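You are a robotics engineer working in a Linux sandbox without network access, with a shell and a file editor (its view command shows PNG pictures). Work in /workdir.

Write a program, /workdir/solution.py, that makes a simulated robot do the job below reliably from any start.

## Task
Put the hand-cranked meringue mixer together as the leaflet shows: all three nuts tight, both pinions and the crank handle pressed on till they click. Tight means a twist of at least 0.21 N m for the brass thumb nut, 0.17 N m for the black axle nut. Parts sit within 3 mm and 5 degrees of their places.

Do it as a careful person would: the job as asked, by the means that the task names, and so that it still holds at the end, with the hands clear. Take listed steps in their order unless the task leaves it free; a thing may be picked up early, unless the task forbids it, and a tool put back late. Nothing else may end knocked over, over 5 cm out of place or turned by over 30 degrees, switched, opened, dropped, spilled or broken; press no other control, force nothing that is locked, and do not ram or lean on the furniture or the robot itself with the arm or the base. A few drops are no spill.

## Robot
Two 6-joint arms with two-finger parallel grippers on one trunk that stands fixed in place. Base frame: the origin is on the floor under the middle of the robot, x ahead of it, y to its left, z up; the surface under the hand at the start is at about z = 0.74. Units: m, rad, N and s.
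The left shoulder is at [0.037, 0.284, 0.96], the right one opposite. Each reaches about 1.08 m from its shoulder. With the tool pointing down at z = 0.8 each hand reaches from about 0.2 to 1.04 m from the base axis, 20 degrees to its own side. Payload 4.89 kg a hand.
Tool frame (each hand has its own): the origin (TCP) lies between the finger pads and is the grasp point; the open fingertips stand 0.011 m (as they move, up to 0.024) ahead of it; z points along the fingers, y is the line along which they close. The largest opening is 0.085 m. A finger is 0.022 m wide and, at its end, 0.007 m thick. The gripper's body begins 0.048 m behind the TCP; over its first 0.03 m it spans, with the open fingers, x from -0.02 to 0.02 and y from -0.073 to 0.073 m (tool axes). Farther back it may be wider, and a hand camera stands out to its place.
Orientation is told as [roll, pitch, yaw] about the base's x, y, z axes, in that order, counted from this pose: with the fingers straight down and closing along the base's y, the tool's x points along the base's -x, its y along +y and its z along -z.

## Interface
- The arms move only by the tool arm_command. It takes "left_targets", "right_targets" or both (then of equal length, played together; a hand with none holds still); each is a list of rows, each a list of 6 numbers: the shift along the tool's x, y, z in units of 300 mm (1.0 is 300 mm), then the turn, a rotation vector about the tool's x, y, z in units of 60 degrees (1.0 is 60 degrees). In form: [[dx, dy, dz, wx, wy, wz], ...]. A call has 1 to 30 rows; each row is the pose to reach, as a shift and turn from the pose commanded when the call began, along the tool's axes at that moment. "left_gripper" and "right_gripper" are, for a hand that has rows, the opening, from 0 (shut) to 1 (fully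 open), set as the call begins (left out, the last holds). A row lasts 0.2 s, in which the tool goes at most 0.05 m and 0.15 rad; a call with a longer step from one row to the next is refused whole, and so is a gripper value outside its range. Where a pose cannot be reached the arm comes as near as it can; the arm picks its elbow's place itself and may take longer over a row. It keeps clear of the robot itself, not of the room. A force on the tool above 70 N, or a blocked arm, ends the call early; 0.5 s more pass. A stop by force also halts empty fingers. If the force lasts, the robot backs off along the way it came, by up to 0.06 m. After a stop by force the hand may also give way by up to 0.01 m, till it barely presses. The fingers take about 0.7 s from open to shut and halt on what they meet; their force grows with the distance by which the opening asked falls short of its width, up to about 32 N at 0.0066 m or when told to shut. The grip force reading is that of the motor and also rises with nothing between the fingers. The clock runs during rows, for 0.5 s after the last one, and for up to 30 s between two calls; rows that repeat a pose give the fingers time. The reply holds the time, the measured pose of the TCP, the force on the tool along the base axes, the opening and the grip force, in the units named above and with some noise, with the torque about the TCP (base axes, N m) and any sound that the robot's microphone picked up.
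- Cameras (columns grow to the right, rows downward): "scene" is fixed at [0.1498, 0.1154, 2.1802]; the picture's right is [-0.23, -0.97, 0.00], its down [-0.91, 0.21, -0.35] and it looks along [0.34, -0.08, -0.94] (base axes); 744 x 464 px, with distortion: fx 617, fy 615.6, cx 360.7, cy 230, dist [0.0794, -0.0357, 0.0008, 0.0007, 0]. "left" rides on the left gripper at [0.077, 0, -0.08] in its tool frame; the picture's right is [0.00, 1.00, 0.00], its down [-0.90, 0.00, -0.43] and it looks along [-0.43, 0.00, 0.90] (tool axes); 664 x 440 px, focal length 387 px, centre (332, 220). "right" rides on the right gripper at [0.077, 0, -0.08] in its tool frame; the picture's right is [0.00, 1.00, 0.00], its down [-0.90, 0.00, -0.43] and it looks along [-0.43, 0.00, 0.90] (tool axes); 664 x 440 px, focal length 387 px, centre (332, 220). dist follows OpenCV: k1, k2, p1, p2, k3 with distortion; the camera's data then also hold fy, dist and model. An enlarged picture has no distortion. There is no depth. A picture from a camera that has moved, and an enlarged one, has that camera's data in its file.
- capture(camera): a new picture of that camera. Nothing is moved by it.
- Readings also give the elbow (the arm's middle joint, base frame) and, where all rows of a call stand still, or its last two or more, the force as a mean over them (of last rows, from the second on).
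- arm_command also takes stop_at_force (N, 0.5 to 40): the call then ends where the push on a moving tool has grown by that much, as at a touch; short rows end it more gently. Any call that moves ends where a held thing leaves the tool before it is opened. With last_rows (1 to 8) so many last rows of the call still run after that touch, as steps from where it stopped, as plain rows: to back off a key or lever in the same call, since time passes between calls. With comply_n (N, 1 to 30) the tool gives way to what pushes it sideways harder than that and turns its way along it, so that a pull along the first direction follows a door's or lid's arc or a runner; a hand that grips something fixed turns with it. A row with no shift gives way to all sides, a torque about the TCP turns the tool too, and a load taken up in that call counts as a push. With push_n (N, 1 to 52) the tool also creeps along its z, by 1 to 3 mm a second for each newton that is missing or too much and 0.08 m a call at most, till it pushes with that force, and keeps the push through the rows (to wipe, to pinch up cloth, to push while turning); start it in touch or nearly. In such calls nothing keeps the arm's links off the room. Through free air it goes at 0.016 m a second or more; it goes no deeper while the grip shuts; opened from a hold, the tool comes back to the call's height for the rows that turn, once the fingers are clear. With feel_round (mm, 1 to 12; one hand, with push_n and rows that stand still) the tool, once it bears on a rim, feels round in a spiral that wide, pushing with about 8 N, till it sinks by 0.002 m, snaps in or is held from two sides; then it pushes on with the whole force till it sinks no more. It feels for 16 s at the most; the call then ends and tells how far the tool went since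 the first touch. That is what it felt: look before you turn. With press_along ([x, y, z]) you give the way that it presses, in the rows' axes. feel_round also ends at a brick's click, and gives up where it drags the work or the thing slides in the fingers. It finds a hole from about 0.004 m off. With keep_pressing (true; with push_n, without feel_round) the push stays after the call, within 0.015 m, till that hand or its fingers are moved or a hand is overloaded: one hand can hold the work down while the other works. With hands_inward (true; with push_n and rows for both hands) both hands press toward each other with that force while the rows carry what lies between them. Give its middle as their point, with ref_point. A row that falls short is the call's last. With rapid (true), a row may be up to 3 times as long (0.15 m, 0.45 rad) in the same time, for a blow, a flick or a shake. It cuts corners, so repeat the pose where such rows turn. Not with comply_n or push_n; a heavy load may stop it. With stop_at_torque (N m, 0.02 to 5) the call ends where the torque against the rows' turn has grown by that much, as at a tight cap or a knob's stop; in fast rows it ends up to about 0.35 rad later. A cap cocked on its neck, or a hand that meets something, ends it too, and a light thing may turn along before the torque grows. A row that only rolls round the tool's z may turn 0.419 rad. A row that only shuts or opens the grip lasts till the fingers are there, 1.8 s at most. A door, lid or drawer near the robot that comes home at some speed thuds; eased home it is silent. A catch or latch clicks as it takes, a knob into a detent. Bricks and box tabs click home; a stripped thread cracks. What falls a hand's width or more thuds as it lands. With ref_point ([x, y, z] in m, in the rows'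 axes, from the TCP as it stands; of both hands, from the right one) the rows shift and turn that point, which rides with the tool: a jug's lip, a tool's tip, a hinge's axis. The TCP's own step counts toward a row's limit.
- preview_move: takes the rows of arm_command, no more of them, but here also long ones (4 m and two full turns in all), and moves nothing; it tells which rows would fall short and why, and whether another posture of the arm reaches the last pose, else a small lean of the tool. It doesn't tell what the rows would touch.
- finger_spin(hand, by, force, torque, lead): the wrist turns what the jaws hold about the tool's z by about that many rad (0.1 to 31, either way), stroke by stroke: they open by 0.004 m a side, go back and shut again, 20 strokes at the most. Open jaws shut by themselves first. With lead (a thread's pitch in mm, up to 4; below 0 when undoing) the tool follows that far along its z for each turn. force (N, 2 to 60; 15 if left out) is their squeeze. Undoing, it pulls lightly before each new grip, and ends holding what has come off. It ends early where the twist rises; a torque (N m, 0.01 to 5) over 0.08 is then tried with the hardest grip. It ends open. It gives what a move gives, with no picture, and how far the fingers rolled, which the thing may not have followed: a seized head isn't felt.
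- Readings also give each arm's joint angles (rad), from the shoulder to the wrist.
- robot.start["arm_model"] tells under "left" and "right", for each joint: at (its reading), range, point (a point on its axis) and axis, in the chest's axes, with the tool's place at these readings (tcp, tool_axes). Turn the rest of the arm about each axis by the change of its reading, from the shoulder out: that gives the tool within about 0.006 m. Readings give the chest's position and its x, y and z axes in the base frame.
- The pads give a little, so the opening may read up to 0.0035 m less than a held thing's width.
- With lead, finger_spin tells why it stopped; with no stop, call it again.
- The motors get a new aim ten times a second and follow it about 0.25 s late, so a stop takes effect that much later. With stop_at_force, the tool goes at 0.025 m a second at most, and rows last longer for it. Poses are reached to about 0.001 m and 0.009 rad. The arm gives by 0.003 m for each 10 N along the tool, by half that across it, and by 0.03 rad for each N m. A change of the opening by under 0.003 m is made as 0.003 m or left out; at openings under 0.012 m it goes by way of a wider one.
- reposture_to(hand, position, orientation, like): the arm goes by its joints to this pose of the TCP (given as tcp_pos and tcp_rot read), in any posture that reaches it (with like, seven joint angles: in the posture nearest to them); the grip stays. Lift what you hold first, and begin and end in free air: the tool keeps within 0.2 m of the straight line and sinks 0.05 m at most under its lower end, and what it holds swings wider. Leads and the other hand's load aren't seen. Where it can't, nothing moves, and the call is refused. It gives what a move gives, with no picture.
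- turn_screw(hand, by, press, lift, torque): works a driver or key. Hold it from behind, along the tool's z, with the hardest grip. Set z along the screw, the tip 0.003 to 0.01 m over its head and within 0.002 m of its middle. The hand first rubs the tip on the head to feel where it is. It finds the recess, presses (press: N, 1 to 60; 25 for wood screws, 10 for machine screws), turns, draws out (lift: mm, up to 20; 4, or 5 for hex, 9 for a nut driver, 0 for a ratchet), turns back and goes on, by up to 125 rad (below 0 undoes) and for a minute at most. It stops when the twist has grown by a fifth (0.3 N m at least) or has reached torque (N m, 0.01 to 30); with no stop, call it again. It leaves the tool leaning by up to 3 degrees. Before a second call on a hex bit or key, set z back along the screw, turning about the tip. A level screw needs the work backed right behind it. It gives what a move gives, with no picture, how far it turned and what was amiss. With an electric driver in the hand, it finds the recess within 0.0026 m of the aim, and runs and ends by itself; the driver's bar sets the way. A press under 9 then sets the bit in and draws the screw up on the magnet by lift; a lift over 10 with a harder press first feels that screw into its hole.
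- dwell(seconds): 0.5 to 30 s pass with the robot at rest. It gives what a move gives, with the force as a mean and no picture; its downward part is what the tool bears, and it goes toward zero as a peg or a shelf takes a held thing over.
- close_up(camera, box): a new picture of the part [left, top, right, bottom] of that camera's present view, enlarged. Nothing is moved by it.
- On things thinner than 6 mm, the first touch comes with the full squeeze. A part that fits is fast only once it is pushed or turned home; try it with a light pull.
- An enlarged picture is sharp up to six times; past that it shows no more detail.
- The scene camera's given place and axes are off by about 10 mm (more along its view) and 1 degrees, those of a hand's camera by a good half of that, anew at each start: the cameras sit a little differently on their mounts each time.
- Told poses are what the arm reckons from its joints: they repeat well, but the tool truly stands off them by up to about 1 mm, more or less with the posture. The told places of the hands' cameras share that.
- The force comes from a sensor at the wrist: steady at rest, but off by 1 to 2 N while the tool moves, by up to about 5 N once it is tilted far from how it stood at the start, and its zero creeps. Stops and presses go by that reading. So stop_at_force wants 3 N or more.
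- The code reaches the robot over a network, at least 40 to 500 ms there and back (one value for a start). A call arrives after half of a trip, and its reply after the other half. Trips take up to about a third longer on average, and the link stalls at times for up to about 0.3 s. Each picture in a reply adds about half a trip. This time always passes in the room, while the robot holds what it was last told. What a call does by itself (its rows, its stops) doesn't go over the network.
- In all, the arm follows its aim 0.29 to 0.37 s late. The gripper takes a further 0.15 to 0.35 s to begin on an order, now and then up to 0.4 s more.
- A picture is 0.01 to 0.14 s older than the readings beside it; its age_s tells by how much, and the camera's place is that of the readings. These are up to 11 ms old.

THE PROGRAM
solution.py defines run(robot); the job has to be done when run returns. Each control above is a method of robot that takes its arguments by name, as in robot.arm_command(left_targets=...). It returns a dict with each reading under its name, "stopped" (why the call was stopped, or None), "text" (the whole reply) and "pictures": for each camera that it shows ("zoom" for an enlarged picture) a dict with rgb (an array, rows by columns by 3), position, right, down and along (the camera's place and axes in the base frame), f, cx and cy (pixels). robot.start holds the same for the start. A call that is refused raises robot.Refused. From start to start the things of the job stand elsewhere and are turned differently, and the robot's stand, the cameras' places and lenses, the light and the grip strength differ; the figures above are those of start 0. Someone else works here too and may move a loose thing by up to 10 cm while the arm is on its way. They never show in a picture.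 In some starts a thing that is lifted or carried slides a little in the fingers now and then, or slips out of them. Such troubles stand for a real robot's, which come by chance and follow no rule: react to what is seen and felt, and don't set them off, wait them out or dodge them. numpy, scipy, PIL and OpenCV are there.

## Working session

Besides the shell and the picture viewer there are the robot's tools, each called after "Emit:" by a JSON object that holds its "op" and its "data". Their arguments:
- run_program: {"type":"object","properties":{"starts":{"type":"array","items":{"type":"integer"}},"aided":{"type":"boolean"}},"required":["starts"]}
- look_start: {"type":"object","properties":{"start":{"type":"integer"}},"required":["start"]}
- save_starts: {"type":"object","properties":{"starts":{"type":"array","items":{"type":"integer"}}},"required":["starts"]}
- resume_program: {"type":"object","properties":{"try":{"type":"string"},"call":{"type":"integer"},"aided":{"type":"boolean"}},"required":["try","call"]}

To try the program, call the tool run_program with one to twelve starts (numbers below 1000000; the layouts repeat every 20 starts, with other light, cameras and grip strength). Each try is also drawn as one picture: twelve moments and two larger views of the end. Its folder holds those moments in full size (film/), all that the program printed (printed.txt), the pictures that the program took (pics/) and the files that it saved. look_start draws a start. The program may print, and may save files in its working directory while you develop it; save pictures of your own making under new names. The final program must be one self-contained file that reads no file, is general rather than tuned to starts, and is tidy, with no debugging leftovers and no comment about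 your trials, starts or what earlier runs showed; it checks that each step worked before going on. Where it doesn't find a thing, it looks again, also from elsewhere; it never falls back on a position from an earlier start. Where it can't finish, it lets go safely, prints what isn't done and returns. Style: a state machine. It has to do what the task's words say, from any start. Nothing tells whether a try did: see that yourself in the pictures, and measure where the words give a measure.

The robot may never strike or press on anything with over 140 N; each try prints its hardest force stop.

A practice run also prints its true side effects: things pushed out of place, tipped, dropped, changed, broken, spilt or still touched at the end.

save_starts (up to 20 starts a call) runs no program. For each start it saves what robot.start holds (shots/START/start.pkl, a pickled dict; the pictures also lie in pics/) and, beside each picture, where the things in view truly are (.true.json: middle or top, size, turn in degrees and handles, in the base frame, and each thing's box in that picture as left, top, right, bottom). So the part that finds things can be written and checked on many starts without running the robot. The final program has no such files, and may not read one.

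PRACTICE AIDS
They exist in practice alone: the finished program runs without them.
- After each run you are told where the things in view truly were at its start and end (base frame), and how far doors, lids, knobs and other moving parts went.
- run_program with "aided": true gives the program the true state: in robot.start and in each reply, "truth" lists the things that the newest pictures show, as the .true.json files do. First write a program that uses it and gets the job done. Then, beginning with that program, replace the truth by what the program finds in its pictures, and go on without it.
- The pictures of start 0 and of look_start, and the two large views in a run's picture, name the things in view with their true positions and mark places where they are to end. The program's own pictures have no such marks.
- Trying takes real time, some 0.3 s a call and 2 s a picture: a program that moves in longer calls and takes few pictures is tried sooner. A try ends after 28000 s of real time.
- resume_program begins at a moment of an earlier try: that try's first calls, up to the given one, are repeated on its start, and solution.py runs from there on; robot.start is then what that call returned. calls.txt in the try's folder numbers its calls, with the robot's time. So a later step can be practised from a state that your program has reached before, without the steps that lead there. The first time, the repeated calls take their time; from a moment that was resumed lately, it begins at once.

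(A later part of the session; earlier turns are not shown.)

```bash
cd /workdir && cat dev/s7_plan.py
```

```text
# ---------------------------------------------------------------- the work place

RIM = 0.035
SEARCH_ORDER = ("bridge", "bowl", "ring", "gear", "beater", "handle", "thumb nut", "pinion", "cap nut", "spacer",
                "washer")


def standing(pose):
    """The pose with its tilt taken out."""
    return Pose(pose.p, turn(Z * heading(pose.R[:, 0])))


class Bench:
    """What is known to be on the table: fittings, the mixer so far (the stand first) and loose parts."""

    def __init__(self, table):
        self.table, self.leaflet, self.area = table, None, np.array([(0.2, -0.85), (1.12, 0.85)])
        self.fittings, self.mixer, self.loose, self.bare = [], [], [], np.zeros((0, 3))
        self.refuted = []

    @property
    def things(self):
        return [thing for thing in (self.leaflet, *self.fittings, *self.mixer, *self.loose) if thing]

    def screens(self, eyes, target, radius, without=()):
        """The things that may stand between a camera and a ball round the target."""
        def between(thing):
            points = thing.points[::3] - target
            for line in (unit(eye - target) for eye in eyes):
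                if np.any((points @ line > -radius / 2) & (norm(np.cross(points, line)) < radius)):
                    return True
            return False
        return [t for t in self.things if t.kind not in ("board", "leaflet") and t not in without and between(t)]

    def move_mixer(self, old, new):
        """Shifts and turns the whole mixer as one of its places went from old to new."""
        change = standing(new) @ standing(old).inv
        for thing in self.mixer:
            thing.pose = change @ thing.pose

    def find_edges(self, sights):
        """How far the table top reaches; there may be walls beyond."""
        grid = level_grid(*self.area, self.table, 0.005)
        wood = cv2.morphologyEx(np.uint8(plan_view(sights, "wood", grid) > 0.6), cv2.MORPH_OPEN, np.ones((9, 9)))
        if not wood.any():
            raise Lost("the table is not to be seen")
        seen = grid[wood > 0, :2]
        self.area = np.array([(self.area[0, 0], seen[:, 1].min()), seen.max(0)])

    def take_stock(self, sights, wanted, seat):
        """Finds the stand, the boards and the wanted loose parts; one may also be on its seat, at that height."""
        self.loose = []
        self.find_stand(sights)
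        self.find_boards(sights)
        for kind in SEARCH_ORDER:
            for ground in self.grounds() + [seat] * (kind in wanted[:1]):
                missing = wanted.count(kind) - sum(thing.kind == kind for thing in self.loose)
                if missing:
                    self.loose += self.find_parts(kind, missing, sights, ground)
        grid = level_grid((0.32, -0.56), (0.8, 0.56), self.table, 0.01)
        wood = cv2.erode(cv2.blur(plan_view(sights, "wood", grid), (3, 3)), np.ones((9, 9)), borderValue=0)
        tops = [t.pose(level_grid((-0.1, -0.1), (0.11, 0.11), BOARD, 0.02)) for t in self.fittings if t.kind == "board"]
        self.bare = np.concatenate([grid[::2, ::2][wood[::2, ::2] > 0.5], *(top.reshape(-1, 3) for top in tops)])

    def grounds(self):
        """Heights that a loose part may rest on: the table and the boards, then the ledges of the mixer."""
        ledges = {"bowl": 15, "bridge": 8, "gear": 8}
        return [self.table + BOARD / 2] + [t.pose.p[2] + ledges[t.kind] * MM for t in self.mixer if t.kind in ledges]

    def find_stand(self, sights):
        shape = SHAPES["stand"]
        for _, guess in spot("stand", sights, self.table, *self.area)[:2]:
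            guess = guess if guess.R[0, 0] > 0 else guess.spun(np.pi)
            self.mixer = self.mixer or [Thing("stand", shape, guess, 0.5 * MM)]
            self.move_mixer(self.mixer[0].pose, guess)
            evidence = [Evidence(s.view, None, self.mixer[1:]) for s in best_sights(sights, guess(shape.corners), 4)]
            fit = fit_shape(shape, guess, evidence, (8, 5, 3, 2, 1.2), (guess, stiffness(0.01, (0.003, 0.003, 0.1))))
            if fit.sound:
                self.move_mixer(guess, fit.pose)
                self.table = float(fit.pose.p[2])
                return
        raise Lost("the stand is not to be seen")

    def find_boards(self, sights):
        """The two boards as the largest patches of pine; one of them carries the beaters' cups."""
        pine = np.uint8(plan_view(sights, "pine", level_grid(*self.area, self.table + BOARD)) > 0.5)
        patches = cv2.findContours(cv2.morphologyEx(pine, cv2.MORPH_OPEN, np.ones((3, 3))), cv2.RETR_EXTERNAL,
                                   cv2.CHAIN_APPROX_SIMPLE)[0]
        self.fittings, cups = [], []
        for patch in sorted(patches, key=cv2.contourArea)[-2:]:
            middle, _, angle = cv2.minAreaRect(np.float32(patch[:, 0, ::-1] * CELL + self.area[0]))
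            pose = Pose([*middle, self.table], turn(Z * wrap(np.radians(angle), np.pi / 2)))
            self.fittings.append(Thing("board", SHAPES["board"], pose, 0.5 * MM))
            cups.append([self.fit_cup(Pose(pose(at)), sights) for at in CUPS])
        for fit in max(cups, key=lambda pair: pair[0].support + pair[1].support, default=[]):
            self.fittings.append(Thing("cup", SHAPES["cup"], fit.pose, 1 * MM))

    @staticmethod
    def fit_cup(pose, sights):
        evidence = [Evidence(s.view) for s in best_sights(sights, pose(SHAPES["cup"].corners), 3)]
        return fit_shape(SHAPES["cup"], pose, evidence, (4, 3, 2), (pose, stiffness((0.003, 0.003, 0.0005), 0.002)))

    def find_parts(self, kind, count, sights, ground):
        """The count likeliest parts of a kind; places that a close look has refuted come last."""
        shape, found, colour = SHAPES[kind], [], COLOUR_OF[kind]
        for score, guess in spot(kind, sights, ground, self.area[0] + RIM, self.area[1] - RIM)[:count + 4]:
            if score < 0.2 or sum(worth > 0.75 + 0.5 * score for worth, _ in found) >= count:
                break
            if self.taken(guess(shape.heart), colour, [thing for _, thing in found]):
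                continue
            views = best_sights(sights, guess(shape.paint[::10]), 3)
            screens = self.screens([s.view.camera.p for s in views], guess(shape.heart), shape.paint_reach)
            fit = recognise(kind, guess, views, screens, 1)
            if fit and fit.likely and fit.pose(shape.corners)[:, 2].min() > self.table - 7 * MM:
                thing = Thing(kind, shape, fit.pose, 2.5 * MM)
                refuted = sum(k == kind and norm(place - thing.heart) < 0.015 for k, place in self.refuted)
                found.append((fit.support + 0.5 * score - 0.4 * refuted, thing))
        parts = []
        for _, thing in sorted(found, key=lambda f: -f[0]):
            if len(parts) < count and not self.taken(thing.heart, colour, parts):
                parts.append(thing)
        return parts

    def taken(self, point, colour, more):
        """Whether a known thing of a like colour is already there."""
        alike = {"brown": ("brown", "copper", "red")}.get(colour, (colour,))
        return any(norm(t.points - point).min() < 9 * MM or norm(t.heart - point) < 0.05 * (t.kind == "bowl")
                   for t in self.things + more if COLOUR_OF.get(t.kind) in alike)

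    def neighbours(self, part):
        """Small loose parts close to this one that have only been seen from afar."""
        return [t for t in self.loose if t is not part and t.margin > 1 * MM and t.shape.paint_reach < 0.03
                and norm(part.points - t.heart).min() < t.shape.paint_reach + 0.03]

    def free_spots(self, hand, part, near):
        """Bare places with room for the part: roomy ones, close to a point and to the hand, come first."""
        others = np.concatenate([t.points[::7, :2] for t in self.things if t is not part and t.kind != "board"])
        rooms = np.array([norm(others - place[:2]).min() for place in self.bare]) - part.shape.paint_reach
        costs = (norm(self.bare[:, :2] - near[:2]) + 0.7 * norm(self.bare[:, :2] - (0.55, 0.25 * hand.side))
                 - 2 * np.minimum(rooms, 0.12))
        spots = []
        for k in np.argsort(costs):
            if rooms[k] > 0.04 and all(norm(self.bare[k] - other) > 0.07 for other in spots):
                spots.append(self.bare[k])
        return spots[:6]


# ---------------------------------------------------------------- keeping clear

FAR = 0.02
CEILING = 1.1
MAP = 0.01


def gripper_boxes(opening, shut):
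    """Low and high corners, in x, |y| and z of the tool, of boxes round the gripper as it shuts."""
    half, tip = opening / 2 / MM, fingertip(shut) / MM
    return np.moveaxis(np.array([
        [(-11, shut / 2 / MM, tip - 38), (11, half + 7.5, tip)], [(-8, half, tip - 45), (8, half + 13.5, tip - 6)],
        [(-19, half - 2, tip - 62), (19, half + 33, tip - 36)], [(-9, half, -50), (9, max(60, half + 33), -28)],
        [(-20, -9, -100), (20, 73, -47)], [(-38, -9, -190), (38, 38, -100)],
        [(-55, -9, -120), (0, 17, -78)], [(0, -9, -125), (99, 16, -82)]], np.float32) * MM, 1, 0)


def box_distance(points, low, high):
    outside = np.maximum(low - points, points - high)
    return norm(np.maximum(outside, 0)) + np.minimum(outside.max(-1), 0)


def cheapest_path(risk, levels, first, last):
    """The cells from first to last across a map, where each step costs by its length and risk and by its climb."""
    cells = np.arange(risk.size).reshape(risk.shape)
    pairs = [(cells[:-1], cells[1:], 1), (cells[:, :-1], cells[:, 1:], 1),
             (cells[:-1, :-1], cells[1:, 1:], 1.4), (cells[:-1, 1:], cells[1:, :-1], 1.4)]
    a, b, lengths = np.concatenate([[p.ravel(), q.ravel(), np.full(p.size, length)] for p, q, length in pairs], 1)
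    a, b = a.astype(int), b.astype(int)
    costs = lengths * (risk.flat[a] + risk.flat[b]) / 2 + np.abs(levels[a] - levels[b])
    before = dijkstra(sparse.csr_matrix((costs, (a, b)), (risk.size,) * 2), False, last, True)[1]
    path = [first]
    while path[-1] != last:
        path.append(before[path[-1]])
    return path


def parking(hand):
    return Pose([0.36, hand.side * 0.4, 1.02], tool_axes())


class Obstacles:
    """The things that one arm has to keep clear of."""

    def __init__(self, hand, bench, things):
        self.hand, self.table = hand, bench.table
        self.bowls = [thing.pose.p for thing in things if thing.kind == "bowl"]
        self.inward = np.array([Z, -X, Y, -Y])
        self.bounds = np.array([bench.table, -bench.area[1, 0] + 0.01, bench.area[0, 1] + 0.01, -bench.area[1, 1] + 0.01])
        clouds = [thing.points for thing in things] or [np.full((1, 3), 9.0)]
        self.points = np.concatenate(clouds).astype(np.float32)
        self.owners = np.repeat(np.arange(len(clouds)), [len(cloud) for cloud in clouds])
        self.margins = np.array([thing.margin for thing in things] or [0])
        self.tall = self.points[self.points[:, 2] > self.table + 0.012][::5]

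    def gaps(self, tool, opening, shut=None, load=None):
        """The gripper's and its load's distance to each thing and to table and walls, then the arm's to all."""
        low, high = gripper_boxes(opening, opening if shut is None else shut)
        local = (self.points - np.float32(tool.p)) @ np.float32(tool.R)
        folded = np.column_stack([local[:, 0], np.abs(local[:, 1]), local[:, 2]])
        near = np.all((folded > low.min(0) - FAR) & (folded < high.max(0) + FAR), 1)
        gaps = np.full(len(self.margins), FAR)
        np.minimum.at(gaps, self.owners[near], box_distance(folded[near, None], low, high).min(1))
        ways = (self.inward @ tool.R)[:, None]
        extents = np.minimum(low * ways, high * ways)[..., ::2].sum(2) - high[:, 1] * np.abs(ways[..., 1])
        inmost = self.inward @ tool.p + extents.min(1)
        if load:
            inside = load.pose.inv(local)
            if load.kind != "bridge":
                inside[:, 0], inside[:, 1] = norm(inside[:, :2]), 0
            near = np.all((inside > load.shape.low - FAR) & (inside < load.shape.high + FAR), 1)
            np.minimum.at(gaps, self.owners[near], box_distance(inside[near], load.shape.low, load.shape.high))
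            inmost = np.minimum(inmost, ((tool @ load.pose)(load.shape.corners) @ self.inward.T).min(0))
        return np.append(gaps - self.margins, [min(*(inmost - self.bounds), FAR), self.arm_gap(tool)])

    def arm_gap(self, tool):
        solved = self.hand.linkage.solve(tool, 0.02)
        if solved is None or abs(solved[0]) > self.hand.linkage.roll_limit - 0.15:
            return -1.0
        elbow, forearm_end, knuckle, wrist, _, forward = solved[1]
        links = [(tool.p - tool.axis * 0.17, wrist - tool.axis * 0.02), (knuckle, wrist + forward * 0.02),
                 (knuckle, forearm_end), (forearm_end, elbow)]
        other_hand = parking(self.hand).p[:2] * (1, -1)
        gaps = [wrist[0] - 0.27, norm(wrist[:2] - other_hand) - 0.25]
        for start, end in links:
            along = np.clip((self.tall - start) @ (end - start) / norm(end - start) ** 2, 0, 1)
            gaps.append(norm(self.tall - start - along[:, None] * (end - start)).min(initial=1) - 0.065)
            gaps.append((np.array([start, end]) @ self.inward.T - self.bounds - (0.075, 0.055, 0.055, 0.055)).min())
        return min(FAR, *gaps)

    def crowding(self, *arguments):
        """A cost that grows as the gaps close, and is infinite at a touch."""
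        gaps = self.gaps(*arguments)
        return np.inf if gaps.min() < 0.3 * MM else float(2 * np.sum(np.maximum(1 - gaps / (9 * MM), 0) ** 2))

    def can_reach(self, goal, load):
        with suppress(Trouble):
            return self.gaps(goal, self.hand.opening, None, load).min() > 0.012 and bool(self.route(goal, load))
        return False

    def overhead(self, pose, height):
        """A pose within reach over this one; if need be, upright and nearer to the robot."""
        upright, home = swing(pose.axis, -Z) @ pose.R, unit((self.hand.linkage.base - pose.p) * (1, 1, 0))
        options = [Pose([*pose.p[:2], height] + home * pull, R)
                   for pull, R in ((0, pose.R), (0, upright), (0.06, upright), (0.12, upright))]
        return next((option for option in options if self.arm_gap(option) > 0.005), options[0])

    def floor(self, corner, size, turns, load):
        """For each cell of a map, the lowest height at which the tool and its load clear all, turned in these ways."""
        ground = np.full(size, self.table)
        cells = np.round((self.points[:, :2] - corner) / MAP).astype(int)
        inside = np.all((cells >= 0) & (cells < size), 1)
        np.maximum.at(ground, tuple(cells[inside].T), self.points[inside, 2])
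        body = np.concatenate([np.mgrid[tuple(slice(a, b, 9j) for a, b in zip(*box))].reshape(3, -1).T * (1, s, 1)
                               for box in zip(*gripper_boxes(*[self.hand.opening] * 2)) for s in (1, -1)] + [load.points])
        body = np.concatenate([body @ R.T for R in turns])
        half = int(np.abs(body[:, :2]).max() / MAP) + 1
        hang = np.full((2 * half + 1,) * 2, -1.0)
        np.maximum.at(hang, tuple(half - np.round(body[:, :2] / MAP).astype(int).T), -body[:, 2])
        return ndimage.grey_dilation(ndimage.grey_dilation(ground, 5), structure=hang, mode="nearest")

    def low_way(self, start, goal, load):
        """Corners of a way on which a load would not fall far, nor into the bowl; None if there is none."""
        turning = self.hand.line(start, Pose(start.p, goal.R)) or self.hand.line(Pose(goal.p, start.R), goal)
        if turning is None:
            return None
        turns = [start.R] + [pose.R for pose in turning]
        corner = np.minimum(start.p, goal.p)[:2] - 0.3
        size = tuple(np.ceil((np.abs(goal.p - start.p)[:2] + 0.6) / MAP).astype(int))
        floor = self.floor(corner, size, turns[::2] + [goal.R], load).ravel()
        places = corner + MAP * np.indices(size).reshape(2, -1).T
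        risk = 1 + (floor - floor.min()) / 0.05 + 9 * (places[:, 0] < 0.38)
        for bowl in self.bowls:
            risk += 8 * (norm(places + (goal.R @ load.heart - bowl)[:2]) < 0.07)
        first, last = (np.argmin(norm(places - pose.p[:2])) for pose in (start, goal))
        path = cheapest_path(risk.reshape(size), 2 * floor / MAP, first, last)
        way = ndimage.uniform_filter1d(places[path], 3, axis=0, mode="nearest")
        way[0], way[-1] = start.p[:2], goal.p[:2]
        heights = ndimage.maximum_filter1d(floor[path], 3) + 0.018
        heights[[0, -1]] = np.maximum(heights[[0, -1]], (start.p[2], goal.p[2]))
        heights = np.minimum(np.maximum.accumulate(heights), np.maximum.accumulate(heights[::-1])[::-1])
        blend = Slerp(np.linspace(0, 1, len(turns)), Rotation.from_matrix(turns))
        corners = []
        for k in (*range(0, len(way) - 1, 2), len(way) - 1):
            height = heights[max(k - 2, 0):k + 3].max()
            corners.append(Pose([*way[k], height], blend(k / max(len(way) - 1, 1)).as_matrix()))
        return corners

    def ways(self, start, goal, load):
        """The corners of ways to try: straight if it is near, low down for a load, else up, across and down."""
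        if norm(goal.p - start.p) < 0.12:
            yield [], [], []
        if load and norm((goal.p - start.p)[:2]) > 0.03 and (way := self.low_way(start, goal, load)):
            yield way[:1], way[1:], []
        lowest = max(start.p[2], goal.p[2], self.table + 0.17)
        for detour in ([], [(0.5, (start.p[1] + goal.p[1]) / 2)]):
            for z in np.arange(lowest, max(CEILING, lowest + MM), 0.02):
                near = [pose.shifted(Z * min(0.05, z - pose.p[2])) for pose in (start, goal)]
                near = [raised if self.arm_gap(raised) > 0 else pose for raised, pose in zip(near, (start, goal))]
                across = [*(Pose([*xy, z], tool_axes()) for xy in detour), self.overhead(goal, z)]
                yield [near[0], self.overhead(start, z)], across, [near[1]]

    def route(self, goal, load=None, step=0.04):
        """The legs of a clear way to the goal, as lists of rows; long legs come to rest at their ends."""
        start, opening = self.hand.pose, self.hand.opening
        first, last = (self.gaps(pose, opening, None, load) - 2.5 * MM for pose in (start, goal))

        def legs(corners, needs):
            found = []
            for a, b, needed in zip(corners, corners[1:], needs):
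                rows = self.hand.line(a, b, step)
                if not rows or any(np.any(self.gaps(row, opening, None, load) < needed) for row in rows):
                    return None
                if norm(a.p - b.p) > 0.1 * MM or len(rows) > 1 or (b is goal and not found):
                    found.append(rows + [b] * bool(a is start or b is goal or norm(a.p - b.p) > 0.03))
            return found

        for room in (0.011, 0.005):
            leaving, arriving = np.minimum(first, room), np.minimum(last, room)
            crossing = np.append(np.full(len(first) - 1, room), min(first[-1], last[-1], 0.0))
            for up, across, down in self.ways(start, goal, load):
                needs = [leaving] * len(up) + [crossing] * len(across) + [arriving] * (len(down) + 1)
                if found := legs([start, *up, *across, *down, goal], needs if up else [np.minimum(leaving, arriving)]):
                    return found
        raise Trouble(f"no clear way for the {self.hand.name} hand to {goal.p.round(3)}")


def lookouts(bench, hand, thing):
    """Two tool poses from which the camera sees a thing aslant, from different sides."""
    obstacles, target = Obstacles(hand, bench, bench.things), thing.pose(thing.shape.middle)
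    others = np.concatenate([t.points[::3] for t in bench.things if t is not thing and t.kind != "board"]) - target
    options = []
    for yaw in np.arange(-6, 7) * 0.42:
        R = tool_axes(yaw)
        line = R @ (np.sin(0.48), 0, -np.cos(0.48))
        for distance in np.arange(max(0.28, 3.1 * thing.shape.reach), 0.42, 0.03):
            tool = Pose(target + line * distance - R @ hand.mount.p, R)
            if tool.p[2] < CEILING and obstacles.gaps(tool, FULL_OPENING).min() > 0.015:
                aside = norm(np.cross(others[others @ line > thing.shape.reach / 2], line)).min(initial=1)
                options.append((3 * max(1 - aside / (thing.shape.reach + 3 * MM), 0) + 3 * distance, yaw, tool))
                break
    pairs = [(a[0] + b[0] + 0.1 * abs(a[1] + b[1]) + 0.6 * abs(b[1] - a[1] - 1.68), a[2], b[2])
             for a, b in itertools.combinations(options, 2) if 0.8 < b[1] - a[1] < 3.2]
    if not pairs:
        return None
    return sorted(min(pairs, key=lambda pair: pair[0])[1:], key=lambda t: norm(rotvec(t.R @ hand.pose.R.T)))


# ---------------------------------------------------------------- choosing grasps

@dataclass(frozen=True)
class Grip:
    """Where a part is pinched (mm): its width over a band of heights, the fingertips' height, the offset of a wall."""
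    width: float
    band: tuple
    tip: float
    offset: float = 0.0
    steepest: float = 1.2
    reversible: bool = False


STEEPEST = 1.3
GRIPS = {
    "ring": Grip(9.5, (4, 16), 6, 46.2, steepest=0.3),
    "bowl": Grip(4, (58, 76), 57, 60, steepest=0.1),
    "bridge": Grip(9, (0.7, 8), 0.7, steepest=0.3),
    "thumb nut": Grip(29, (4, 14), 3, steepest=0.55),
    "beater": Grip(8, (87, 97), 86.8),
    "pinion": Grip(23, (2, 13), 2, reversible=True),
    "spacer": Grip(21, (2, 13), 2, reversible=True),
    "gear": Grip(24, (10, 22), 10, steepest=0.55),
    "washer": Grip(22, (0, 3), -2.5, steepest=0.3, reversible=True),
    "cap nut": Grip(25, (2, 11), 2.5, steepest=0.55),
    "handle": Grip(22.5, (40, 51), 37),
}


@dataclass
class Grasp:
    """A way to take a part: the tool's pose, the part's pose to go with it, and the opening to come in with."""
    cost: float
    tool: Pose
    part: Pose
    opening: float
    style: tuple

    @property
    def held(self):
        return self.tool.inv @ self.part


def pitch_of(held):
    """How far the tool leans when the part that it holds is upright."""
    return float(np.arctan2(held.axis[0], -held.axis[2]))


def yaw_cost(R):
    return 0.12 * abs(heading(np.cross(R[:, 1], Z)))


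def finger_places(grip, pitch):
    """Fingertip places (height, depth past it) at which the pads cover enough of the band, with their costs."""
    middle, heights = np.mean(grip.band), np.linspace(*grip.band, 21)
    for rise in np.array([0, 1.7, 3.5, 6]) * (1 if abs(pitch) < 1.8 else -1):
        for depth in {middle - grip.tip, 3.0} if abs(pitch) > 0.5 else {middle - grip.tip}:
            above = heights - middle - rise
            share = np.mean((np.abs(above * np.sin(pitch)) < 10) & (depth + above * np.cos(pitch) > 0))
            if share > 0.5:
                yield (middle + rise) * MM, depth * MM, 2.5 * (1 - share) + 0.12 * abs(rise) + 0.3 * (depth == 3)


def grasps(thing):
    """All the ways to pinch a part from above or aslant, cheapest first."""
    grip, found = GRIPS[thing.kind], []
    poses = [thing.pose] + [thing.pose @ Pose(Z * thing.shape.height, turn(X * np.pi))] * grip.reversible
    for pose in poses:
        closing = unit(np.cross(Z, pose.axis)) if abs(pose.axis[2]) < 0.998 else unit(np.cross(pose.axis, X))
        frame = Pose(pose.p, np.column_stack([np.cross(closing, pose.axis), closing, pose.axis]))
        frame, spins = (pose, 2) if thing.kind == "bridge" else (frame, 24)
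        for spin, pitch in itertools.product(np.arange(spins) * 2 * np.pi / spins, np.radians(np.arange(-144, 145, 9))):
            R = frame.R @ tool_axes(spin, pitch)
            lean = angle_between(R[:, 2], -Z)
            if lean > 1.2 or abs(R[2, 1]) > 0.45:
                continue
            cost = 1.5 * abs(pitch) + 0.3 * (abs(pitch) > 0.01) + lean ** 2 + 2 * abs(R[2, 1]) + yaw_cost(R)
            for (height, depth, shallow), offset, (play, tight) in itertools.product(
                    finger_places(grip, pitch), {grip.offset, -grip.offset}, ((14, 0), (8, 0.4))):
                pad = frame.spun(spin)([0, offset * MM, height])
                tool = Pose(pad + R[:, 2] * (depth - fingertip(grip.width * MM)), R)
                style = (pitch, height, depth, offset, spin if thing.shape.period > 6 else None)
                found.append(Grasp(cost + shallow + tight, tool, pose, (grip.width + play) * MM, style))
    return sorted(found, key=lambda grasp: grasp.cost)


def release_opening(kind):
    return (GRIPS[kind].width + 11) * MM


def best_setting(obstacles, kind, tools, rise):
    """Of the tool poses that set a part down, the one with most room on its way in: (cost, pose)."""
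    best = (np.inf, None)
    for tool in sorted(tools, key=lambda t: yaw_cost(t.R)):
        cost = yaw_cost(tool.R) + 0.8 * max(-tool.R[2, 0], 0)
        for up in (0, rise / 2, rise):
            if cost < best[0]:
                cost += obstacles.crowding(tool.shifted(Z * up), release_opening(kind)) * (0.25 if up else 1)
        best = min(best, (cost, tool), key=lambda b: b[0])
    return best


def lined_up(tool, load, seat):
    """The tool pose nearest to this one that has the held part on its seat."""
    if load.shape.period > 6:
        return seat @ load.pose.inv
    R = swing(tool.R @ load.pose.axis, seat.axis) @ tool.R
    return Pose(seat.p - R @ load.pose.p, R)


def resting(R, load, place, height):
    """The tool pose nearest to these axes that has the part over a place, upright or on its side."""
    axis = R @ load.pose.axis
    R = swing(axis, Z if axis[2] > 0.7 else unit(axis * (1, 1, 0))) @ R
    part = Pose(R=R) @ load.pose
    return Pose(np.append(place[:2] - part(load.shape.heart)[:2], height - part(load.shape.corners)[:, 2].min()), R)


def tool_turns(lean):
    return [tool_axes(yaw, lean) for yaw in np.arange(-8, 8) * np.pi / 8]


def onto_seat(obstacles, load, seat, rise):
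    """The best tool pose that has the held part on its seat: (cost, pose)."""
    pitch = pitch_of(load.pose)
    if abs(pitch) > GRIPS[load.kind].steepest or pitch < -0.55:
        return np.inf, None
    turns = tool_turns(pitch)[:1 if load.shape.period > 6 else None]
    return best_setting(obstacles, load.kind, [lined_up(Pose(R=R), load, seat) for R in turns], rise)


def onto_table(obstacles, load, spots):
    """The best tool pose that has the held part on the table, upright if it can be, else on its side: (cost, pose)."""
    pitch, best = pitch_of(load.pose), (np.inf, None)
    for lean, extra in ((pitch, 3), (pitch - np.sign(pitch) * np.pi / 2, 7)):
        for rank, place in enumerate(spots):
            if abs(lean) < STEEPEST and extra + 0.15 * rank < best[0]:
                tools = [resting(R, load, place, place[2]) for R in tool_turns(lean)]
                cost, tool = best_setting(obstacles, load.kind, tools, 0.04)
                best = min(best, (cost + extra + 0.15 * rank, tool), key=lambda b: b[0])
    return best


def plan_grasp(bench, hand, thing, seat, rise, spots, shuffle):
    """The cheapest grasp that takes a part to its seat, or else closer to upright on the table: (cost, grasp)."""
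    around = Obstacles(hand, bench, [t for t in bench.things if t is not thing])
    itself = Obstacles(hand, Bench(0.0), [Thing(thing.kind, thing.shape, thing.pose)])
    width, onward, best = GRIPS[thing.kind].width * MM, {}, (np.inf, None)
    for grasp in grasps(thing):
        if grasp.cost >= best[0]:
            break
        cost = grasp.cost + shuffle() + onward.get(grasp.style, 0)
        for obstacles, back, shut in ((itself, 0, None), (around, 0, width), (around, 0.045, None)):
            if cost < best[0]:
                cost += obstacles.crowding(grasp.tool.shifted(-grasp.tool.axis * back), grasp.opening, shut) / 2 ** bool(back)
        if cost < best[0] and grasp.style not in onward:
            load = Thing(thing.kind, thing.shape, grasp.held)
            onward[grasp.style] = onto_seat(around, load, seat, rise)[0]
            if onward[grasp.style] > 3 and cost + 3 < best[0]:
                onward[grasp.style] = min(onward[grasp.style], onto_table(around, load, spots)[0])
            cost += onward[grasp.style]
        best = min(best, (cost, grasp), key=lambda b: b[0])
    return best
```

```bash
cd /workdir && cat dev/s0_head.py dev/s1_arm.py dev/s2_cam.py dev/s4_parts.py dev/s5_fit.py
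```

```text
"""Assembles the hand-cranked meringue mixer in the order of its leaflet."""
import itertools
from contextlib import suppress
from dataclasses import dataclass
from enum import Enum, auto

import cv2
import numpy as np
from scipy import ndimage, sparse
from scipy.optimize import least_squares
from scipy.sparse.csgraph import dijkstra
from scipy.spatial.transform import Rotation, Slerp

MM = 0.001
X, Y, Z = np.eye(3)
TOOL_DOWN = np.diag([-1.0, 1.0, -1.0])


class Trouble(Exception):
    """A step did not work out; the state machine looks again and retries."""


class Lost(Trouble):
    """A thing is not where it was thought to be; the whole table has to be looked over."""


class Askew(Trouble):
    """The part in the fingers lies in an unknown way; it has to be set down and taken anew."""


# ---------------------------------------------------------------- geometry

def unit(v):
    v = np.asarray(v, float)
    return v / np.maximum(np.linalg.norm(v, axis=-1, keepdims=True), 1e-12)


def norm(v):
    return np.linalg.norm(v, axis=-1)


def turn(rotvec):
    return Rotation.from_rotvec(rotvec).as_matrix()


def rotvec(matrix):
    return Rotation.from_matrix(matrix).as_rotvec()


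def wrap(angle, period=2 * np.pi):
    return (angle + period / 2) % period - period / 2


def angle_between(a, b):
    return float(np.arccos(np.clip(unit(a) @ unit(b), -1, 1)))


def swing(a, b):
    """The shortest rotation that takes direction a to direction b."""
    axis = np.cross(a, b)
    if norm(axis) < 1e-9:
        axis = np.cross(a, X if abs(a[0]) < 0.9 else Y)
    return turn(unit(axis) * angle_between(a, b))


def heading(v):
    return float(np.arctan2(v[1], v[0]))


def level(angle):
    return np.array([np.cos(angle), np.sin(angle), 0.0])


def tool_axes(yaw=0.0, lean=0.0):
    """Fingers down, turned by yaw; a positive lean raises the camera's side."""
    return turn(Z * yaw) @ turn(Y * lean) @ TOOL_DOWN


class Pose:
    """A rigid placement: position p and axes R."""

    def __init__(self, p=(0, 0, 0), R=np.eye(3)):
        self.p, self.R = np.array(p, float), np.array(R, float)

    def __matmul__(self, other):
        return Pose(self.p + self.R @ other.p, self.R @ other.R)

    def __call__(self, points):
        return np.asarray(points, float) @ self.R.T + self.p

    @property
    def inv(self):
        return Pose(-self.R.T @ self.p, self.R.T)

    @property
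    def axis(self):
        return self.R[:, 2]

    def shifted(self, by):
        return Pose(self.p + by, self.R)

    def spun(self, angle):
        return Pose(self.p, self.R @ turn(Z * angle))

    def nudged(self, step):
        """Shifted by step[:3] and turned about its own origin by step[3:]."""
        return Pose(self.p + step[:3], turn(step[3:]) @ self.R)


# ---------------------------------------------------------------- arms

CAMERA_ON_TOOL = Pose([0.077, 0, -0.08],
                      np.array([[0, 1, 0], [-0.9032, 0, -0.4292], [-0.4292, 0, 0.9032]]).T)
FULL_OPENING = 0.085


class Linkage:
    """Closed-form inverse kinematics of one arm, in the posture it starts in."""

    def __init__(self, model, chest):
        points, axes = chest(model["point"]), np.array(model["axis"]) @ chest.R.T
        tool = Pose(chest(model["tcp"]), chest.R @ np.array(model["tool_axes"]).T)
        side = unit(axes[1])
        self.base = points[0]
        self.hand_length = float((tool.p - points[5]) @ tool.axis)
        wrist = tool.p - tool.axis * self.hand_length
        self.offsets = [float((q - self.base) @ side) for q in (points[1], points[3], points[4], wrist)]
        self.upper = float(norm(np.cross(points[3] - points[1], side)))
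        self.fore = float(norm(np.cross(points[4] - points[3], side)))
        forward = unit(np.cross(tool.axis, side))
        self.wrist_length = float((wrist - points[5]) @ forward)
        self.roll_limit = model["range"][6][1]
        self.roll_sign = float(np.sign(axes[6] @ tool.axis))
        self.roll_zero = model["at"][6] - self.roll_sign * self._roll(tool, forward)

    @staticmethod
    def _roll(tool, forward):
        return np.arctan2(forward @ tool.R[:, 1], -forward @ tool.R[:, 0])

    def solve(self, tool, slack=0.0):
        """The last joint's angle and the corners of the arm, or None with less reach to spare than the slack."""
        wrist = tool.p - tool.axis * self.hand_length
        span = norm((wrist - self.base)[:2])
        if span < abs(self.offsets[3]) + 0.09 + slack:
            return None
        ahead = level(heading(wrist - self.base) - np.arcsin(self.offsets[3] / span))
        side = np.cross(Z, ahead)
        forward = np.cross(tool.axis, side)
        if norm(forward) < 0.3 + 2 * slack:
            return None
        forward = unit(forward)
        knuckle = wrist - forward * self.wrist_length
        u, w = (knuckle - self.base) @ ahead, knuckle[2] - self.base[2]
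        reach = np.hypot(u, w)
        if not 0.2 + slack < reach < self.upper + self.fore - 0.008 - slack:
            return None
        rise = np.arctan2(w, u) + np.arccos((self.upper ** 2 + reach ** 2 - self.fore ** 2) / (2 * self.upper * reach))
        elbow = self.base + self.upper * (ahead * np.cos(rise) + Z * np.sin(rise)) + side * self.offsets[1]
        forearm_end = knuckle + side * (self.offsets[2] - self.offsets[3])
        roll = wrap(self.roll_zero + self.roll_sign * self._roll(tool, forward))
        return roll, (elbow, forearm_end, knuckle, wrist, side, forward)


class Hand:
    """One arm with its gripper and camera; load is the part that it holds, posed in the tool's axes."""

    def __init__(self, robot, name, readings):
        self.robot, self.name, self.readings = robot, name, readings
        self.side = 1 if name == "left" else -1
        chest = Pose(readings["chest position"], np.array(readings["chest axes"]).T)
        self.linkage = Linkage(robot.start["arm_model"][name], chest)
        self.told_mount, self.mount, self.bias, self.tone = CAMERA_ON_TOOL, CAMERA_ON_TOOL, np.zeros(3), None
        picture = robot.start["pictures"][name]
        self.picture_size, self.focal = np.array(picture["rgb"].shape[1::-1]), float(picture["f"])
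        self.load, self.taken, self.snaps = None, None, 0

    def read(self, key):
        return np.array(self.readings[f"{self.name}_{key}"], float)

    @property
    def pose(self):
        """The tool's pose, in the same terms as the places that its camera is told to be at."""
        return Pose(self.read("tcp_pos") + self.bias,
                    Rotation.from_euler("xyz", self.read("tcp_rot")).as_matrix() @ TOOL_DOWN)

    @property
    def opening(self):
        return float(self.read("opening"))

    @property
    def carried(self):
        return self.load and Thing(self.load.kind, self.load.shape, self.pose @ self.load.pose)

    def call(self, control, **arguments):
        try:
            reply = getattr(self.robot, control)(**arguments)
        except self.robot.Refused as refusal:
            raise Trouble(f"{control} was refused: {refusal}") from None
        self.readings.update(reply)
        heard = " ".join(line for line in reply["text"].splitlines() if line.startswith("heard"))
        self.snaps += "snap" in heard or "click" in heard
        return reply

    def look(self, point=None, radius=1.0):
        """A view of all that the camera sees, or enlarged to a ball round a point."""
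        size, focal = self.picture_size, self.focal
        local = (self.pose @ self.mount).inv(point if point is not None else self.pose.p)
        half = size / size[1] * max(radius * focal / local[2], size[1] / 12)
        if half[1] < 0.45 * size[1]:
            centre = np.clip(size / 2 + focal * local[:2] / local[2], half, size - half)
            box = [int(v) for v in (*(centre - half), *(centre + half))]
            picture = self.call("close_up", camera=self.name, box=box)["pictures"]["zoom"]
        else:
            picture = self.call("capture", camera=self.name)["pictures"][self.name]
        view = View(picture, self.told_mount, self.mount, self.opening)
        self.bias = view.bias = view.tool.p - self.read("tcp_pos")
        return view

    def calibrate(self, views):
        """Learns where on the tool the camera is told to be, and where it is; gives the points the views share."""
        rows = [np.hstack([np.eye(3), view.tool.R]) for view in views] + [np.diag([0.3] * 3 + [0.1] * 3)]
        biases = np.concatenate([view.bias for view in views] + [np.zeros(6)])
        offset = np.linalg.lstsq(np.vstack(rows), biases, rcond=None)[0][3:]
        self.told_mount, self.bias = self.told_mount.shifted(offset), self.bias - self.pose.R @ offset
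        for view in views:
            view.tool = view.tool @ Pose(-offset)
        self.mount, points = find_mount(views)
        for view in views:
            view.mount = self.mount
        self.tone = table_tone(views[-4:])
        return points

    def play(self, poses, opening=None, **options):
        """Runs through the poses, one a row; returns the last reply."""
        start, reply = self.pose, None
        while poses:
            rows = []
            for pose in poses[:30]:
                step = start.inv @ pose
                spin = rotvec(step.R)
                if rows and norm(spin) > 2.8:
                    break
                rows.append([float(v) for v in (*step.p / 0.3, *spin / np.radians(60))])
            arguments = {f"{self.name}_targets": rows}
            if opening is not None:
                arguments[f"{self.name}_gripper"] = float(np.clip(opening / FULL_OPENING, 0, 1))
            reply = self.call("arm_command", **arguments, **options)
            if reply["stopped"]:
                break
            start, poses = poses[len(rows) - 1], poses[len(rows):]
        return reply

    def line(self, start, goal, step=0.04):
        """Poses along a straight line, rolled the way that the wrist allows; None if out of reach."""
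        tilt = rotvec(swing(start.axis, goal.axis)) if angle_between(start.axis, goal.axis) > 1e-6 else np.zeros(3)
        roll = rotvec((turn(tilt) @ start.R).T @ goal.R)[2]
        for spin in (roll, roll - 2 * np.pi * np.sign(roll)):
            count = int(max(norm(goal.p - start.p) / step, np.hypot(spin, norm(tilt)) / min(0.13, step * 8))) + 1
            poses = [Pose(start.p + (goal.p - start.p) * t, turn(tilt * t) @ start.R).spun(spin * t)
                     for t in np.arange(count + 1) / count]
            solved = [self.linkage.solve(pose, 0.0 if k else -0.007) for k, pose in enumerate(poses)]
            if any(s is None for s in solved):
                return None
            rolls = np.unwrap([s[0] for s in solved])
            if np.all(np.abs(rolls) <= max(self.linkage.roll_limit - 0.04, abs(rolls[0]))):
                return poses[1:]
        return None

    def move(self, goal, step=0.04, rest=2, opening=None, **options):
        poses = self.line(self.pose, goal, step)
        if poses is None:
            raise Trouble(f"the {self.name} hand cannot reach {goal.p.round(3)}")
        return self.play(poses + [goal] * rest, opening, **options)

    def shift(self, by, **options):
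        return self.move(self.pose.shifted(by), **options)

    def retreat(self, distance, ways):
        """Moves off along the first of the ways that is within reach, or else up and towards the shoulder."""
        home = unit((self.linkage.base - self.pose.p) * (1, 1, 0))
        for way in (*ways, Z + 0.4 * home, Z - 0.4 * home):
            if self.line(self.pose, self.pose.shifted(way * distance)):
                return self.shift(way * distance, step=0.012)
        raise Trouble(f"the {self.name} hand cannot draw back")

    def grip(self, opening):
        return self.play([self.pose], opening)


# ---------------------------------------------------------------- cameras

class View:
    """A picture with the corrected pose of its camera and the hand that took it."""

    def __init__(self, picture, told_mount, mount, opening):
        axes = np.array([picture["right"], picture["down"], picture["along"]], float).T
        told = Pose(picture["position"], Rotation.from_matrix(axes).as_matrix())
        self.tool, self.bias = told @ told_mount.inv, np.zeros(3)
        self.mount, self.rgb, self.opening = mount, picture["rgb"], opening
        self.f, self.centre = float(picture["f"]), np.array([picture["cx"], picture["cy"]], float) - 0.5
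        self.size = np.array(self.rgb.shape[1::-1])

    @property
    def camera(self):
        return self.tool @ self.mount

    def project(self, points):
        local = self.camera.inv(points)
        return self.centre + self.f * local[..., :2] / np.maximum(local[..., 2:], 1e-3)

    def depth(self, points):
        return (np.asarray(points, float) - self.camera.p) @ self.camera.axis

    def local_rays(self, pixels):
        flat = (np.asarray(pixels, float) - self.centre) / self.f
        return unit(np.concatenate([flat, np.ones(flat.shape[:-1] + (1,))], -1))

    def rays(self, pixels):
        return self.local_rays(pixels) @ self.camera.R.T

    def on_plane(self, pixels, height):
        rays = self.rays(pixels)
        return self.camera.p + rays * (height - self.camera.p[2]) / np.minimum(rays[..., 2:], -1e-3)

    def shows(self, pixels, margin=2):
        return np.all((pixels >= margin) & (pixels <= self.size - 1 - margin), axis=-1)


def meet(origins_a, rays_a, origins_b, rays_b):
    """Where pairs of rays pass each other, and the angle by which they miss."""
    across = np.cross(rays_a, rays_b)
    base = origins_b - origins_a
    square = np.maximum(np.sum(across * across, -1), 1e-9)
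    along_a = np.sum(np.cross(base, rays_b) * across, -1) / square
    along_b = np.sum(np.cross(base, rays_a) * across, -1) / square
    points = (origins_a + rays_a * along_a[..., None] + origins_b + rays_b * along_b[..., None]) / 2
    miss = np.sum(base * across, -1) / np.sqrt(square) / np.maximum(np.hypot(along_a, along_b), 0.1)
    return points, np.where(np.minimum(along_a, along_b) > 0.12, miss, 1.0)


def matched_rays(views):
    """Features seen in two views: the views' numbers and the rays in their cameras."""
    sift, matcher = cv2.SIFT_create(3000, contrastThreshold=0.012, enable_precise_upscale=True), cv2.BFMatcher()
    found = []
    for view in views:
        gray = cv2.cvtColor(view.rgb, cv2.COLOR_RGB2GRAY)
        gray = cv2.convertScaleAbs(gray, alpha=220 / max(np.percentile(gray, 99), 1))
        points, descriptors = sift.detectAndCompute(gray, None)
        found.append((view.local_rays([p.pt for p in points]), descriptors))
    matches = []
    for i, j in itertools.combinations(range(len(views)), 2):
        for best, second in matcher.knnMatch(found[i][1], found[j][1], k=2):
            if best.distance < 0.7 * second.distance:
                matches.append((i, j, found[i][0][best.queryIdx], found[j][0][best.trainIdx]))
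    return [np.array(column) for column in zip(*matches)]


def find_mount(views):
    """Finds the camera's mount from overlapping views; also gives the points they share."""
    first, second, rays_a, rays_b = matched_rays(views)
    spread = np.concatenate([[8 * MM] * 3, [0.012] * 3] + [[0.15 * MM] * 3 + [0.0003] * 3] * len(views))

    def intersect(x, keep):
        steps = (x * spread).reshape(-1, 6)
        mount = CAMERA_ON_TOOL.nudged(steps[0])
        cameras = [view.tool.nudged(step) @ mount for view, step in zip(views, steps[1:])]
        origins, axes = np.array([c.p for c in cameras]), np.array([c.R for c in cameras])
        i, j = first[keep], second[keep]
        return meet(origins[i], np.einsum("nij,nj->ni", axes[i], rays_a[keep]),
                    origins[j], np.einsum("nij,nj->ni", axes[j], rays_b[keep]))

    x, everything = np.zeros(len(spread)), np.ones(len(first), bool)
    for gate in (0.03, 0.008, 0.003, 0.0015):
        keep = np.abs(intersect(x, everything)[1]) < gate
        if keep.sum() < 150:
            raise Trouble("too few features to calibrate the camera")

        def residuals(y):
            miss = intersect(y, keep)[1] / gate * 3
            return np.concatenate([np.arcsinh(miss) * gate / 0.003, y])

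        x = least_squares(residuals, x, method="lm", max_nfev=8 * len(x)).x
    mount = CAMERA_ON_TOOL.nudged((x * spread)[:6])
    wide = keep & (norm(np.array([v.tool.p for v in views])[first] - np.array([v.tool.p for v in views])[second]) > 0.06)
    return mount, intersect(x, wide)[0]


# ---------------------------------------------------------------- the mixer's parts (mm)

POST, SOCKET, AXLE, CRANK = 86.0, 24.0, 45.9, 31.0
CUPS = np.array([(95, 5, 9), (95, 90, 9)]) * MM


def mirrored(half):
    return half + [(x, -y) for x, y in reversed(half)]


def pin(radius, low, high):
    return [(0, low), (radius, low), (radius, high - 1), (radius - 1, high), (0, high)]


def stud(radius, low, shoulder, thread, high):
    return [(0, low), (radius, low), (radius, shoulder)] + pin(thread, shoulder, high)[1:]


SHAPES = {
    "stand": Shape(
        Prism(mirrored([(-62, -104.4), (62, -104.4)]), 1.2, 14.8, spacing=4),
        Turned([(0, 14), (39.8, 14), (39.8, 22), (0, 22)], spacing=3),
        *(Turned(stud(9, 14, 102, 3.9, 122), (0, s * POST), 2, painted=False) for s in (1, -1)), period=np.pi),
    "board": Shape(Prism(mirrored([(-145, -140), (145, -140)]), 0, 9, spacing=5), period=np.pi, spacing=3.5),
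    "cup": Shape(Turned([(17.5, 0), (22, 0), (22, 34), (17.5, 34)], spacing=2)),
    "ring": Shape(Turned([(42.7, 0), (51, 0), (51, 16), (43.9, 16), (41.5, 12), (41.5, 2)], spacing=3)),
    "bowl": Shape(Turned([(0, 0), (38, 0), (41, 6), (41, 14), (46.2, 20), (55, 32), (59.9, 46), (60.6, 62), (61, 76),
                          (59.4, 76), (59, 62), (58.3, 46), (53.4, 32), (44.6, 21), (39, 15), (0, 15)], spacing=3)),
    "bridge": Shape(
        Prism(mirrored([(-28, -51), (-15, -51), (-15, -102), (15, -102), (15, -51), (28, -51), (28, -15), (60, -15)]),
              0, 8, [circle(r, 48, (0, s * y)) for r, y in ((4.5, POST), (19.3, SOCKET)) for s in (1, -1)], 2.5),
        Turned(stud(5, 8, 44, 3, 56), (AXLE, 0), painted=False), period=2 * np.pi),
    "thumb nut": Shape(Prism(lobed(14.7, 14.1, 12), 4, 14, [circle(4.2)]),
                       Turned([(4.2, 0), (10, 0), (10, 4), (4.2, 4)]), period=np.pi / 6),
    "beater": Shape(
        Turned([(0, 64), (15, 64), (18.8, 69.5), (18.8, 75.5), (21.9, 75.5), (21.9, 85), (0, 85)], spacing=1.5),
        Turned(pin(3.9, 85, 98), painted=False),
        envelopes=[Turned([(0, 0), (8, 0), (14, 6), (15, 14), (4, 50), (3, 64), (0, 64)])]),
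    "pinion": Shape(Prism(toothed(13.35, 9.95, 15, 1.5, 2.5), 0, 13, [circle(4.3)], 0.9), period=2 * np.pi / 15),
    "spacer": Shape(Turned([(6.5, 0), (10.5, 0), (10.5, 13), (6.5, 13), (5.4, 11.4), (5.4, 1.6)])),
    "gear": Shape(Prism(toothed(41.25, 37.95, 50, 1.4, 2.6), 0, 8, [circle(5.4)], 2.3),
                  Turned([(5.4, 8), (12, 8), (12, 22), (5.4, 22)]),
                  Turned(pin(3.7, 8, 28), (CRANK, 0), painted=False), period=2 * np.pi),
    "washer": Shape(Turned([(3.4, 0), (11, 0), (11, 3), (3.4, 3)])),
    "cap nut": Shape(Prism(lobed(13.1, 11.85, 8), 0, 11, [circle(4)]),
                     Turned([(0, 11), (11.1, 11), (11.1, 13.5), (10.3, 15), (9, 15.8), (7, 16), (0, 16)]),
                     period=np.pi / 4),
    "handle": Shape(Turned([(5.3, 0), (7.75, 0), (7.75, 31.5), (11.2, 40), (11.3, 50), (10.6, 53), (8.7, 55),
                            (4, 56), (0, 56), (0, 20), (4, 20), (4, 2)])),
}


# ---------------------------------------------------------------- fitting shapes to pictures

def fingertip(opening):
    """How far the fingertips stand ahead of the TCP."""
    return float(np.interp(opening, [0, 0.015, 0.03, 0.045, 0.065, 0.085],
                           [0.024, 0.0243, 0.0235, 0.0217, 0.0175, 0.011]))


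def behind_fingers(view, points):
    """Which points the hand's own fingers hide from its camera."""
    eye = view.tool.inv(view.camera.p)
    sight = view.tool.inv(points) - eye
    tip, half = fingertip(view.opening), view.opening / 2
    hidden = np.zeros(len(points), bool)
    for width, inner, outer, front in ((0.012, -0.0005, 0.010, 0.001), (0.012, 0.004, 0.016, -0.004),
                                       (0.021, -0.003, 0.03, -0.036)):
        for s in (1, -1):
            box = np.array([[-width, s * (half + inner), -0.1], [width, s * (half + outer), tip + front]])
            crossings = (box[:, None] - eye) / np.where(sight == 0, 1e-9, sight)
            hidden |= crossings.min(0).max(1) < np.minimum(crossings.max(0).min(1), 0.995)
    return hidden


@dataclass
class Fit:
    """A shape's pose, with the shares of its edges and of its colour that the pictures bear out."""
    pose: Pose
    support: float
    count: int
    colour: float = 1.0

    @property
    def merit(self):
        return (self.support - 0.5) * np.sqrt(self.count)

    @property
    def sound(self):
        return self.support > 0.8 or (self.support > 0.56 and self.colour > 0.3)

    @property
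    def likely(self):
        return self.sound or (self.support > 0.38 and self.colour > 0.7)


class Evidence:
    """One view made ready for edge fitting; mask tells how much each pixel looks like the part."""

    def __init__(self, view, mask=None, screens=()):
        self.view, self.screens = view, screens
        logs = np.log(view.rgb.astype(np.float32) + 12)
        colour = logs @ np.float32([[0.33, 1.3, 0.45], [0.33, -1.3, 0.45], [0.33, 0, -0.9]])
        self.layers = np.dstack([colour, np.zeros_like(logs[..., 0]) if mask is None else mask.astype(np.float32)])
        self.masked, self.blurred = mask is not None, {}

    def visible(self, points):
        """Which points are in the picture, and behind neither the fingers nor a screen."""
        view = self.view
        seen = view.shows(view.project(points), 4) & ~behind_fingers(view, points)
        for screen in self.screens:
            local = screen.pose.inv(points[seen])
            rays = unit(screen.pose.inv(view.camera.p) - local)
            seen[seen] = ~screen.shape.blocks(local, rays, int(screen.shape.reach / (0.8 * MM)), 1)
        return seen

    def edges(self, shape, pose):
        """The shape's edges that this view can see, in the shape's own axes."""
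        found = shape.edges(pose.inv(self.view.camera.p))
        seen = self.visible(pose(found[0]))
        return [column[seen] for column in found]

    def profiles(self, pixels, normals, stride, outline):
        """Edge strength at 25 stations across each edge."""
        blur = float(max(0.8, np.round(stride * 1.5) / 2))
        if blur not in self.blurred:
            self.blurred[blur] = cv2.GaussianBlur(self.layers, (0, 0), blur)
        stations = np.arange(-14, 15) * stride
        tangents = normals[:, ::-1] * (1, -1)
        samples = 0
        for aside in (-2, 0, 2):
            at = (pixels + tangents * aside * blur)[:, None] + normals[:, None] * stations[:, None]
            samples = samples + cv2.remap(self.blurred[blur], at.astype(np.float32), None, cv2.INTER_LINEAR,
                                          borderMode=cv2.BORDER_REPLICATE) / 3
        change = samples[:, 4:] - samples[:, :-4] + samples[:, 3:-1] - samples[:, 1:-3]
        strength = norm(change[..., :3])
        strength = strength / (strength + 0.15)
        if self.masked:
            leaving = np.clip(0.3 - change[..., 3], 0.08, 1.3)
            strength *= np.where(outline[:, None], leaving, 1)
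        return strength


def edge_offsets(evidence, edges, pose, span):
    """For each model edge the offset to the picture's edge, its strength, and its gradient by the pose."""
    view = evidence.view
    points, tangents, outward, outline = edges
    world = pose(points)
    pixels, scale = view.project(world), view.f / view.depth(world)
    across = unit(np.cross(tangents @ pose.R.T, world - view.camera.p))
    across *= np.sign(np.sum(across * (outward @ pose.R.T), 1))[:, None]
    normals = unit((across @ view.camera.R)[:, :2])
    stride = max(0.6, float(np.median(scale)) * span / 12)
    strength = evidence.profiles(pixels, normals, stride, outline)
    stations = np.arange(-12, 13)
    peaks = np.zeros_like(strength)
    middle = strength[:, 1:-1]
    peaks[:, 1:-1] = middle * ((middle >= strength[:, :-2]) & (middle > strength[:, 2:]))
    best = np.clip(np.argmax(peaks * np.exp(-(stations / 11) ** 2), 1), 1, 23)
    a, b, c = (strength[np.arange(len(best)), best + k] for k in (-1, 0, 1))
    station = stations[best] + np.clip((a - c) / np.minimum(2 * (a + c - 2 * b), -1e-6), -0.5, 0.5)
    gradient = np.hstack([across, np.cross(world - pose.p, across)])
    return station * stride / scale, peaks[np.arange(len(best)), best], gradient, stride * 12 / np.median(scale)


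def fit_shape(shape, pose, evidence, spans=(3, 2, 1.2, 0.7), prior=None):
    """Pulls a shape onto the edges in the pictures; prior is (pose, 6 x 6 information) or None."""
    for span in spans:
        edges = [e.edges(shape, pose) for e in evidence]
        if sum(len(e[0]) for e in edges) < 20:
            return Fit(pose, 0.0, 1)
        for _ in range(3):
            found = [edge_offsets(e, seen, pose, span * MM) for e, seen in zip(evidence, edges) if len(seen[0])]
            offsets, strengths, gradients = (np.concatenate(c) for c in list(zip(*found))[:3])
            scale = max(f[3] for f in found) / 5
            damping = np.diag([1.0] * 3 + [shape.reach ** 2] * 3) * 0.02 / scale ** 2
            pull, spring, step = np.zeros(6), np.zeros((6, 6)), np.zeros(6)
            if prior is not None:
                spring = prior[1]
                pull = spring @ np.concatenate([prior[0].p - pose.p, rotvec(prior[0].R @ pose.R.T)])
            for loosen in (2.5, 1.6, 1, 1):
                weights = strengths / (1 + ((offsets - gradients @ step) / (scale * loosen)) ** 2) ** 2
                weighted = gradients.T * weights / (3 * scale) ** 2
                step = np.linalg.solve(weighted @ gradients + spring + damping, weighted @ offsets + pull)
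            pose = pose.nudged(step)
    misses = (offsets - gradients @ step) / (scale * 1.6)
    return Fit(pose, float(np.mean(np.minimum(strengths / 0.4, 1) * np.exp(-misses ** 2))), len(misses))


def stiffness(shift, tilt, axes=np.eye(3), lever=np.zeros(3)):
    """The information matrix of a pose known to these spreads along the axes, about a point off its origin."""
    change = np.kron(np.eye(2), axes.T)
    change[:3, 3:] = axes.T @ np.cross(np.eye(3), lever).T
    return change.T @ np.diag(1 / np.concatenate([np.ones(3) * shift, np.ones(3) * tilt]) ** 2) @ change
```

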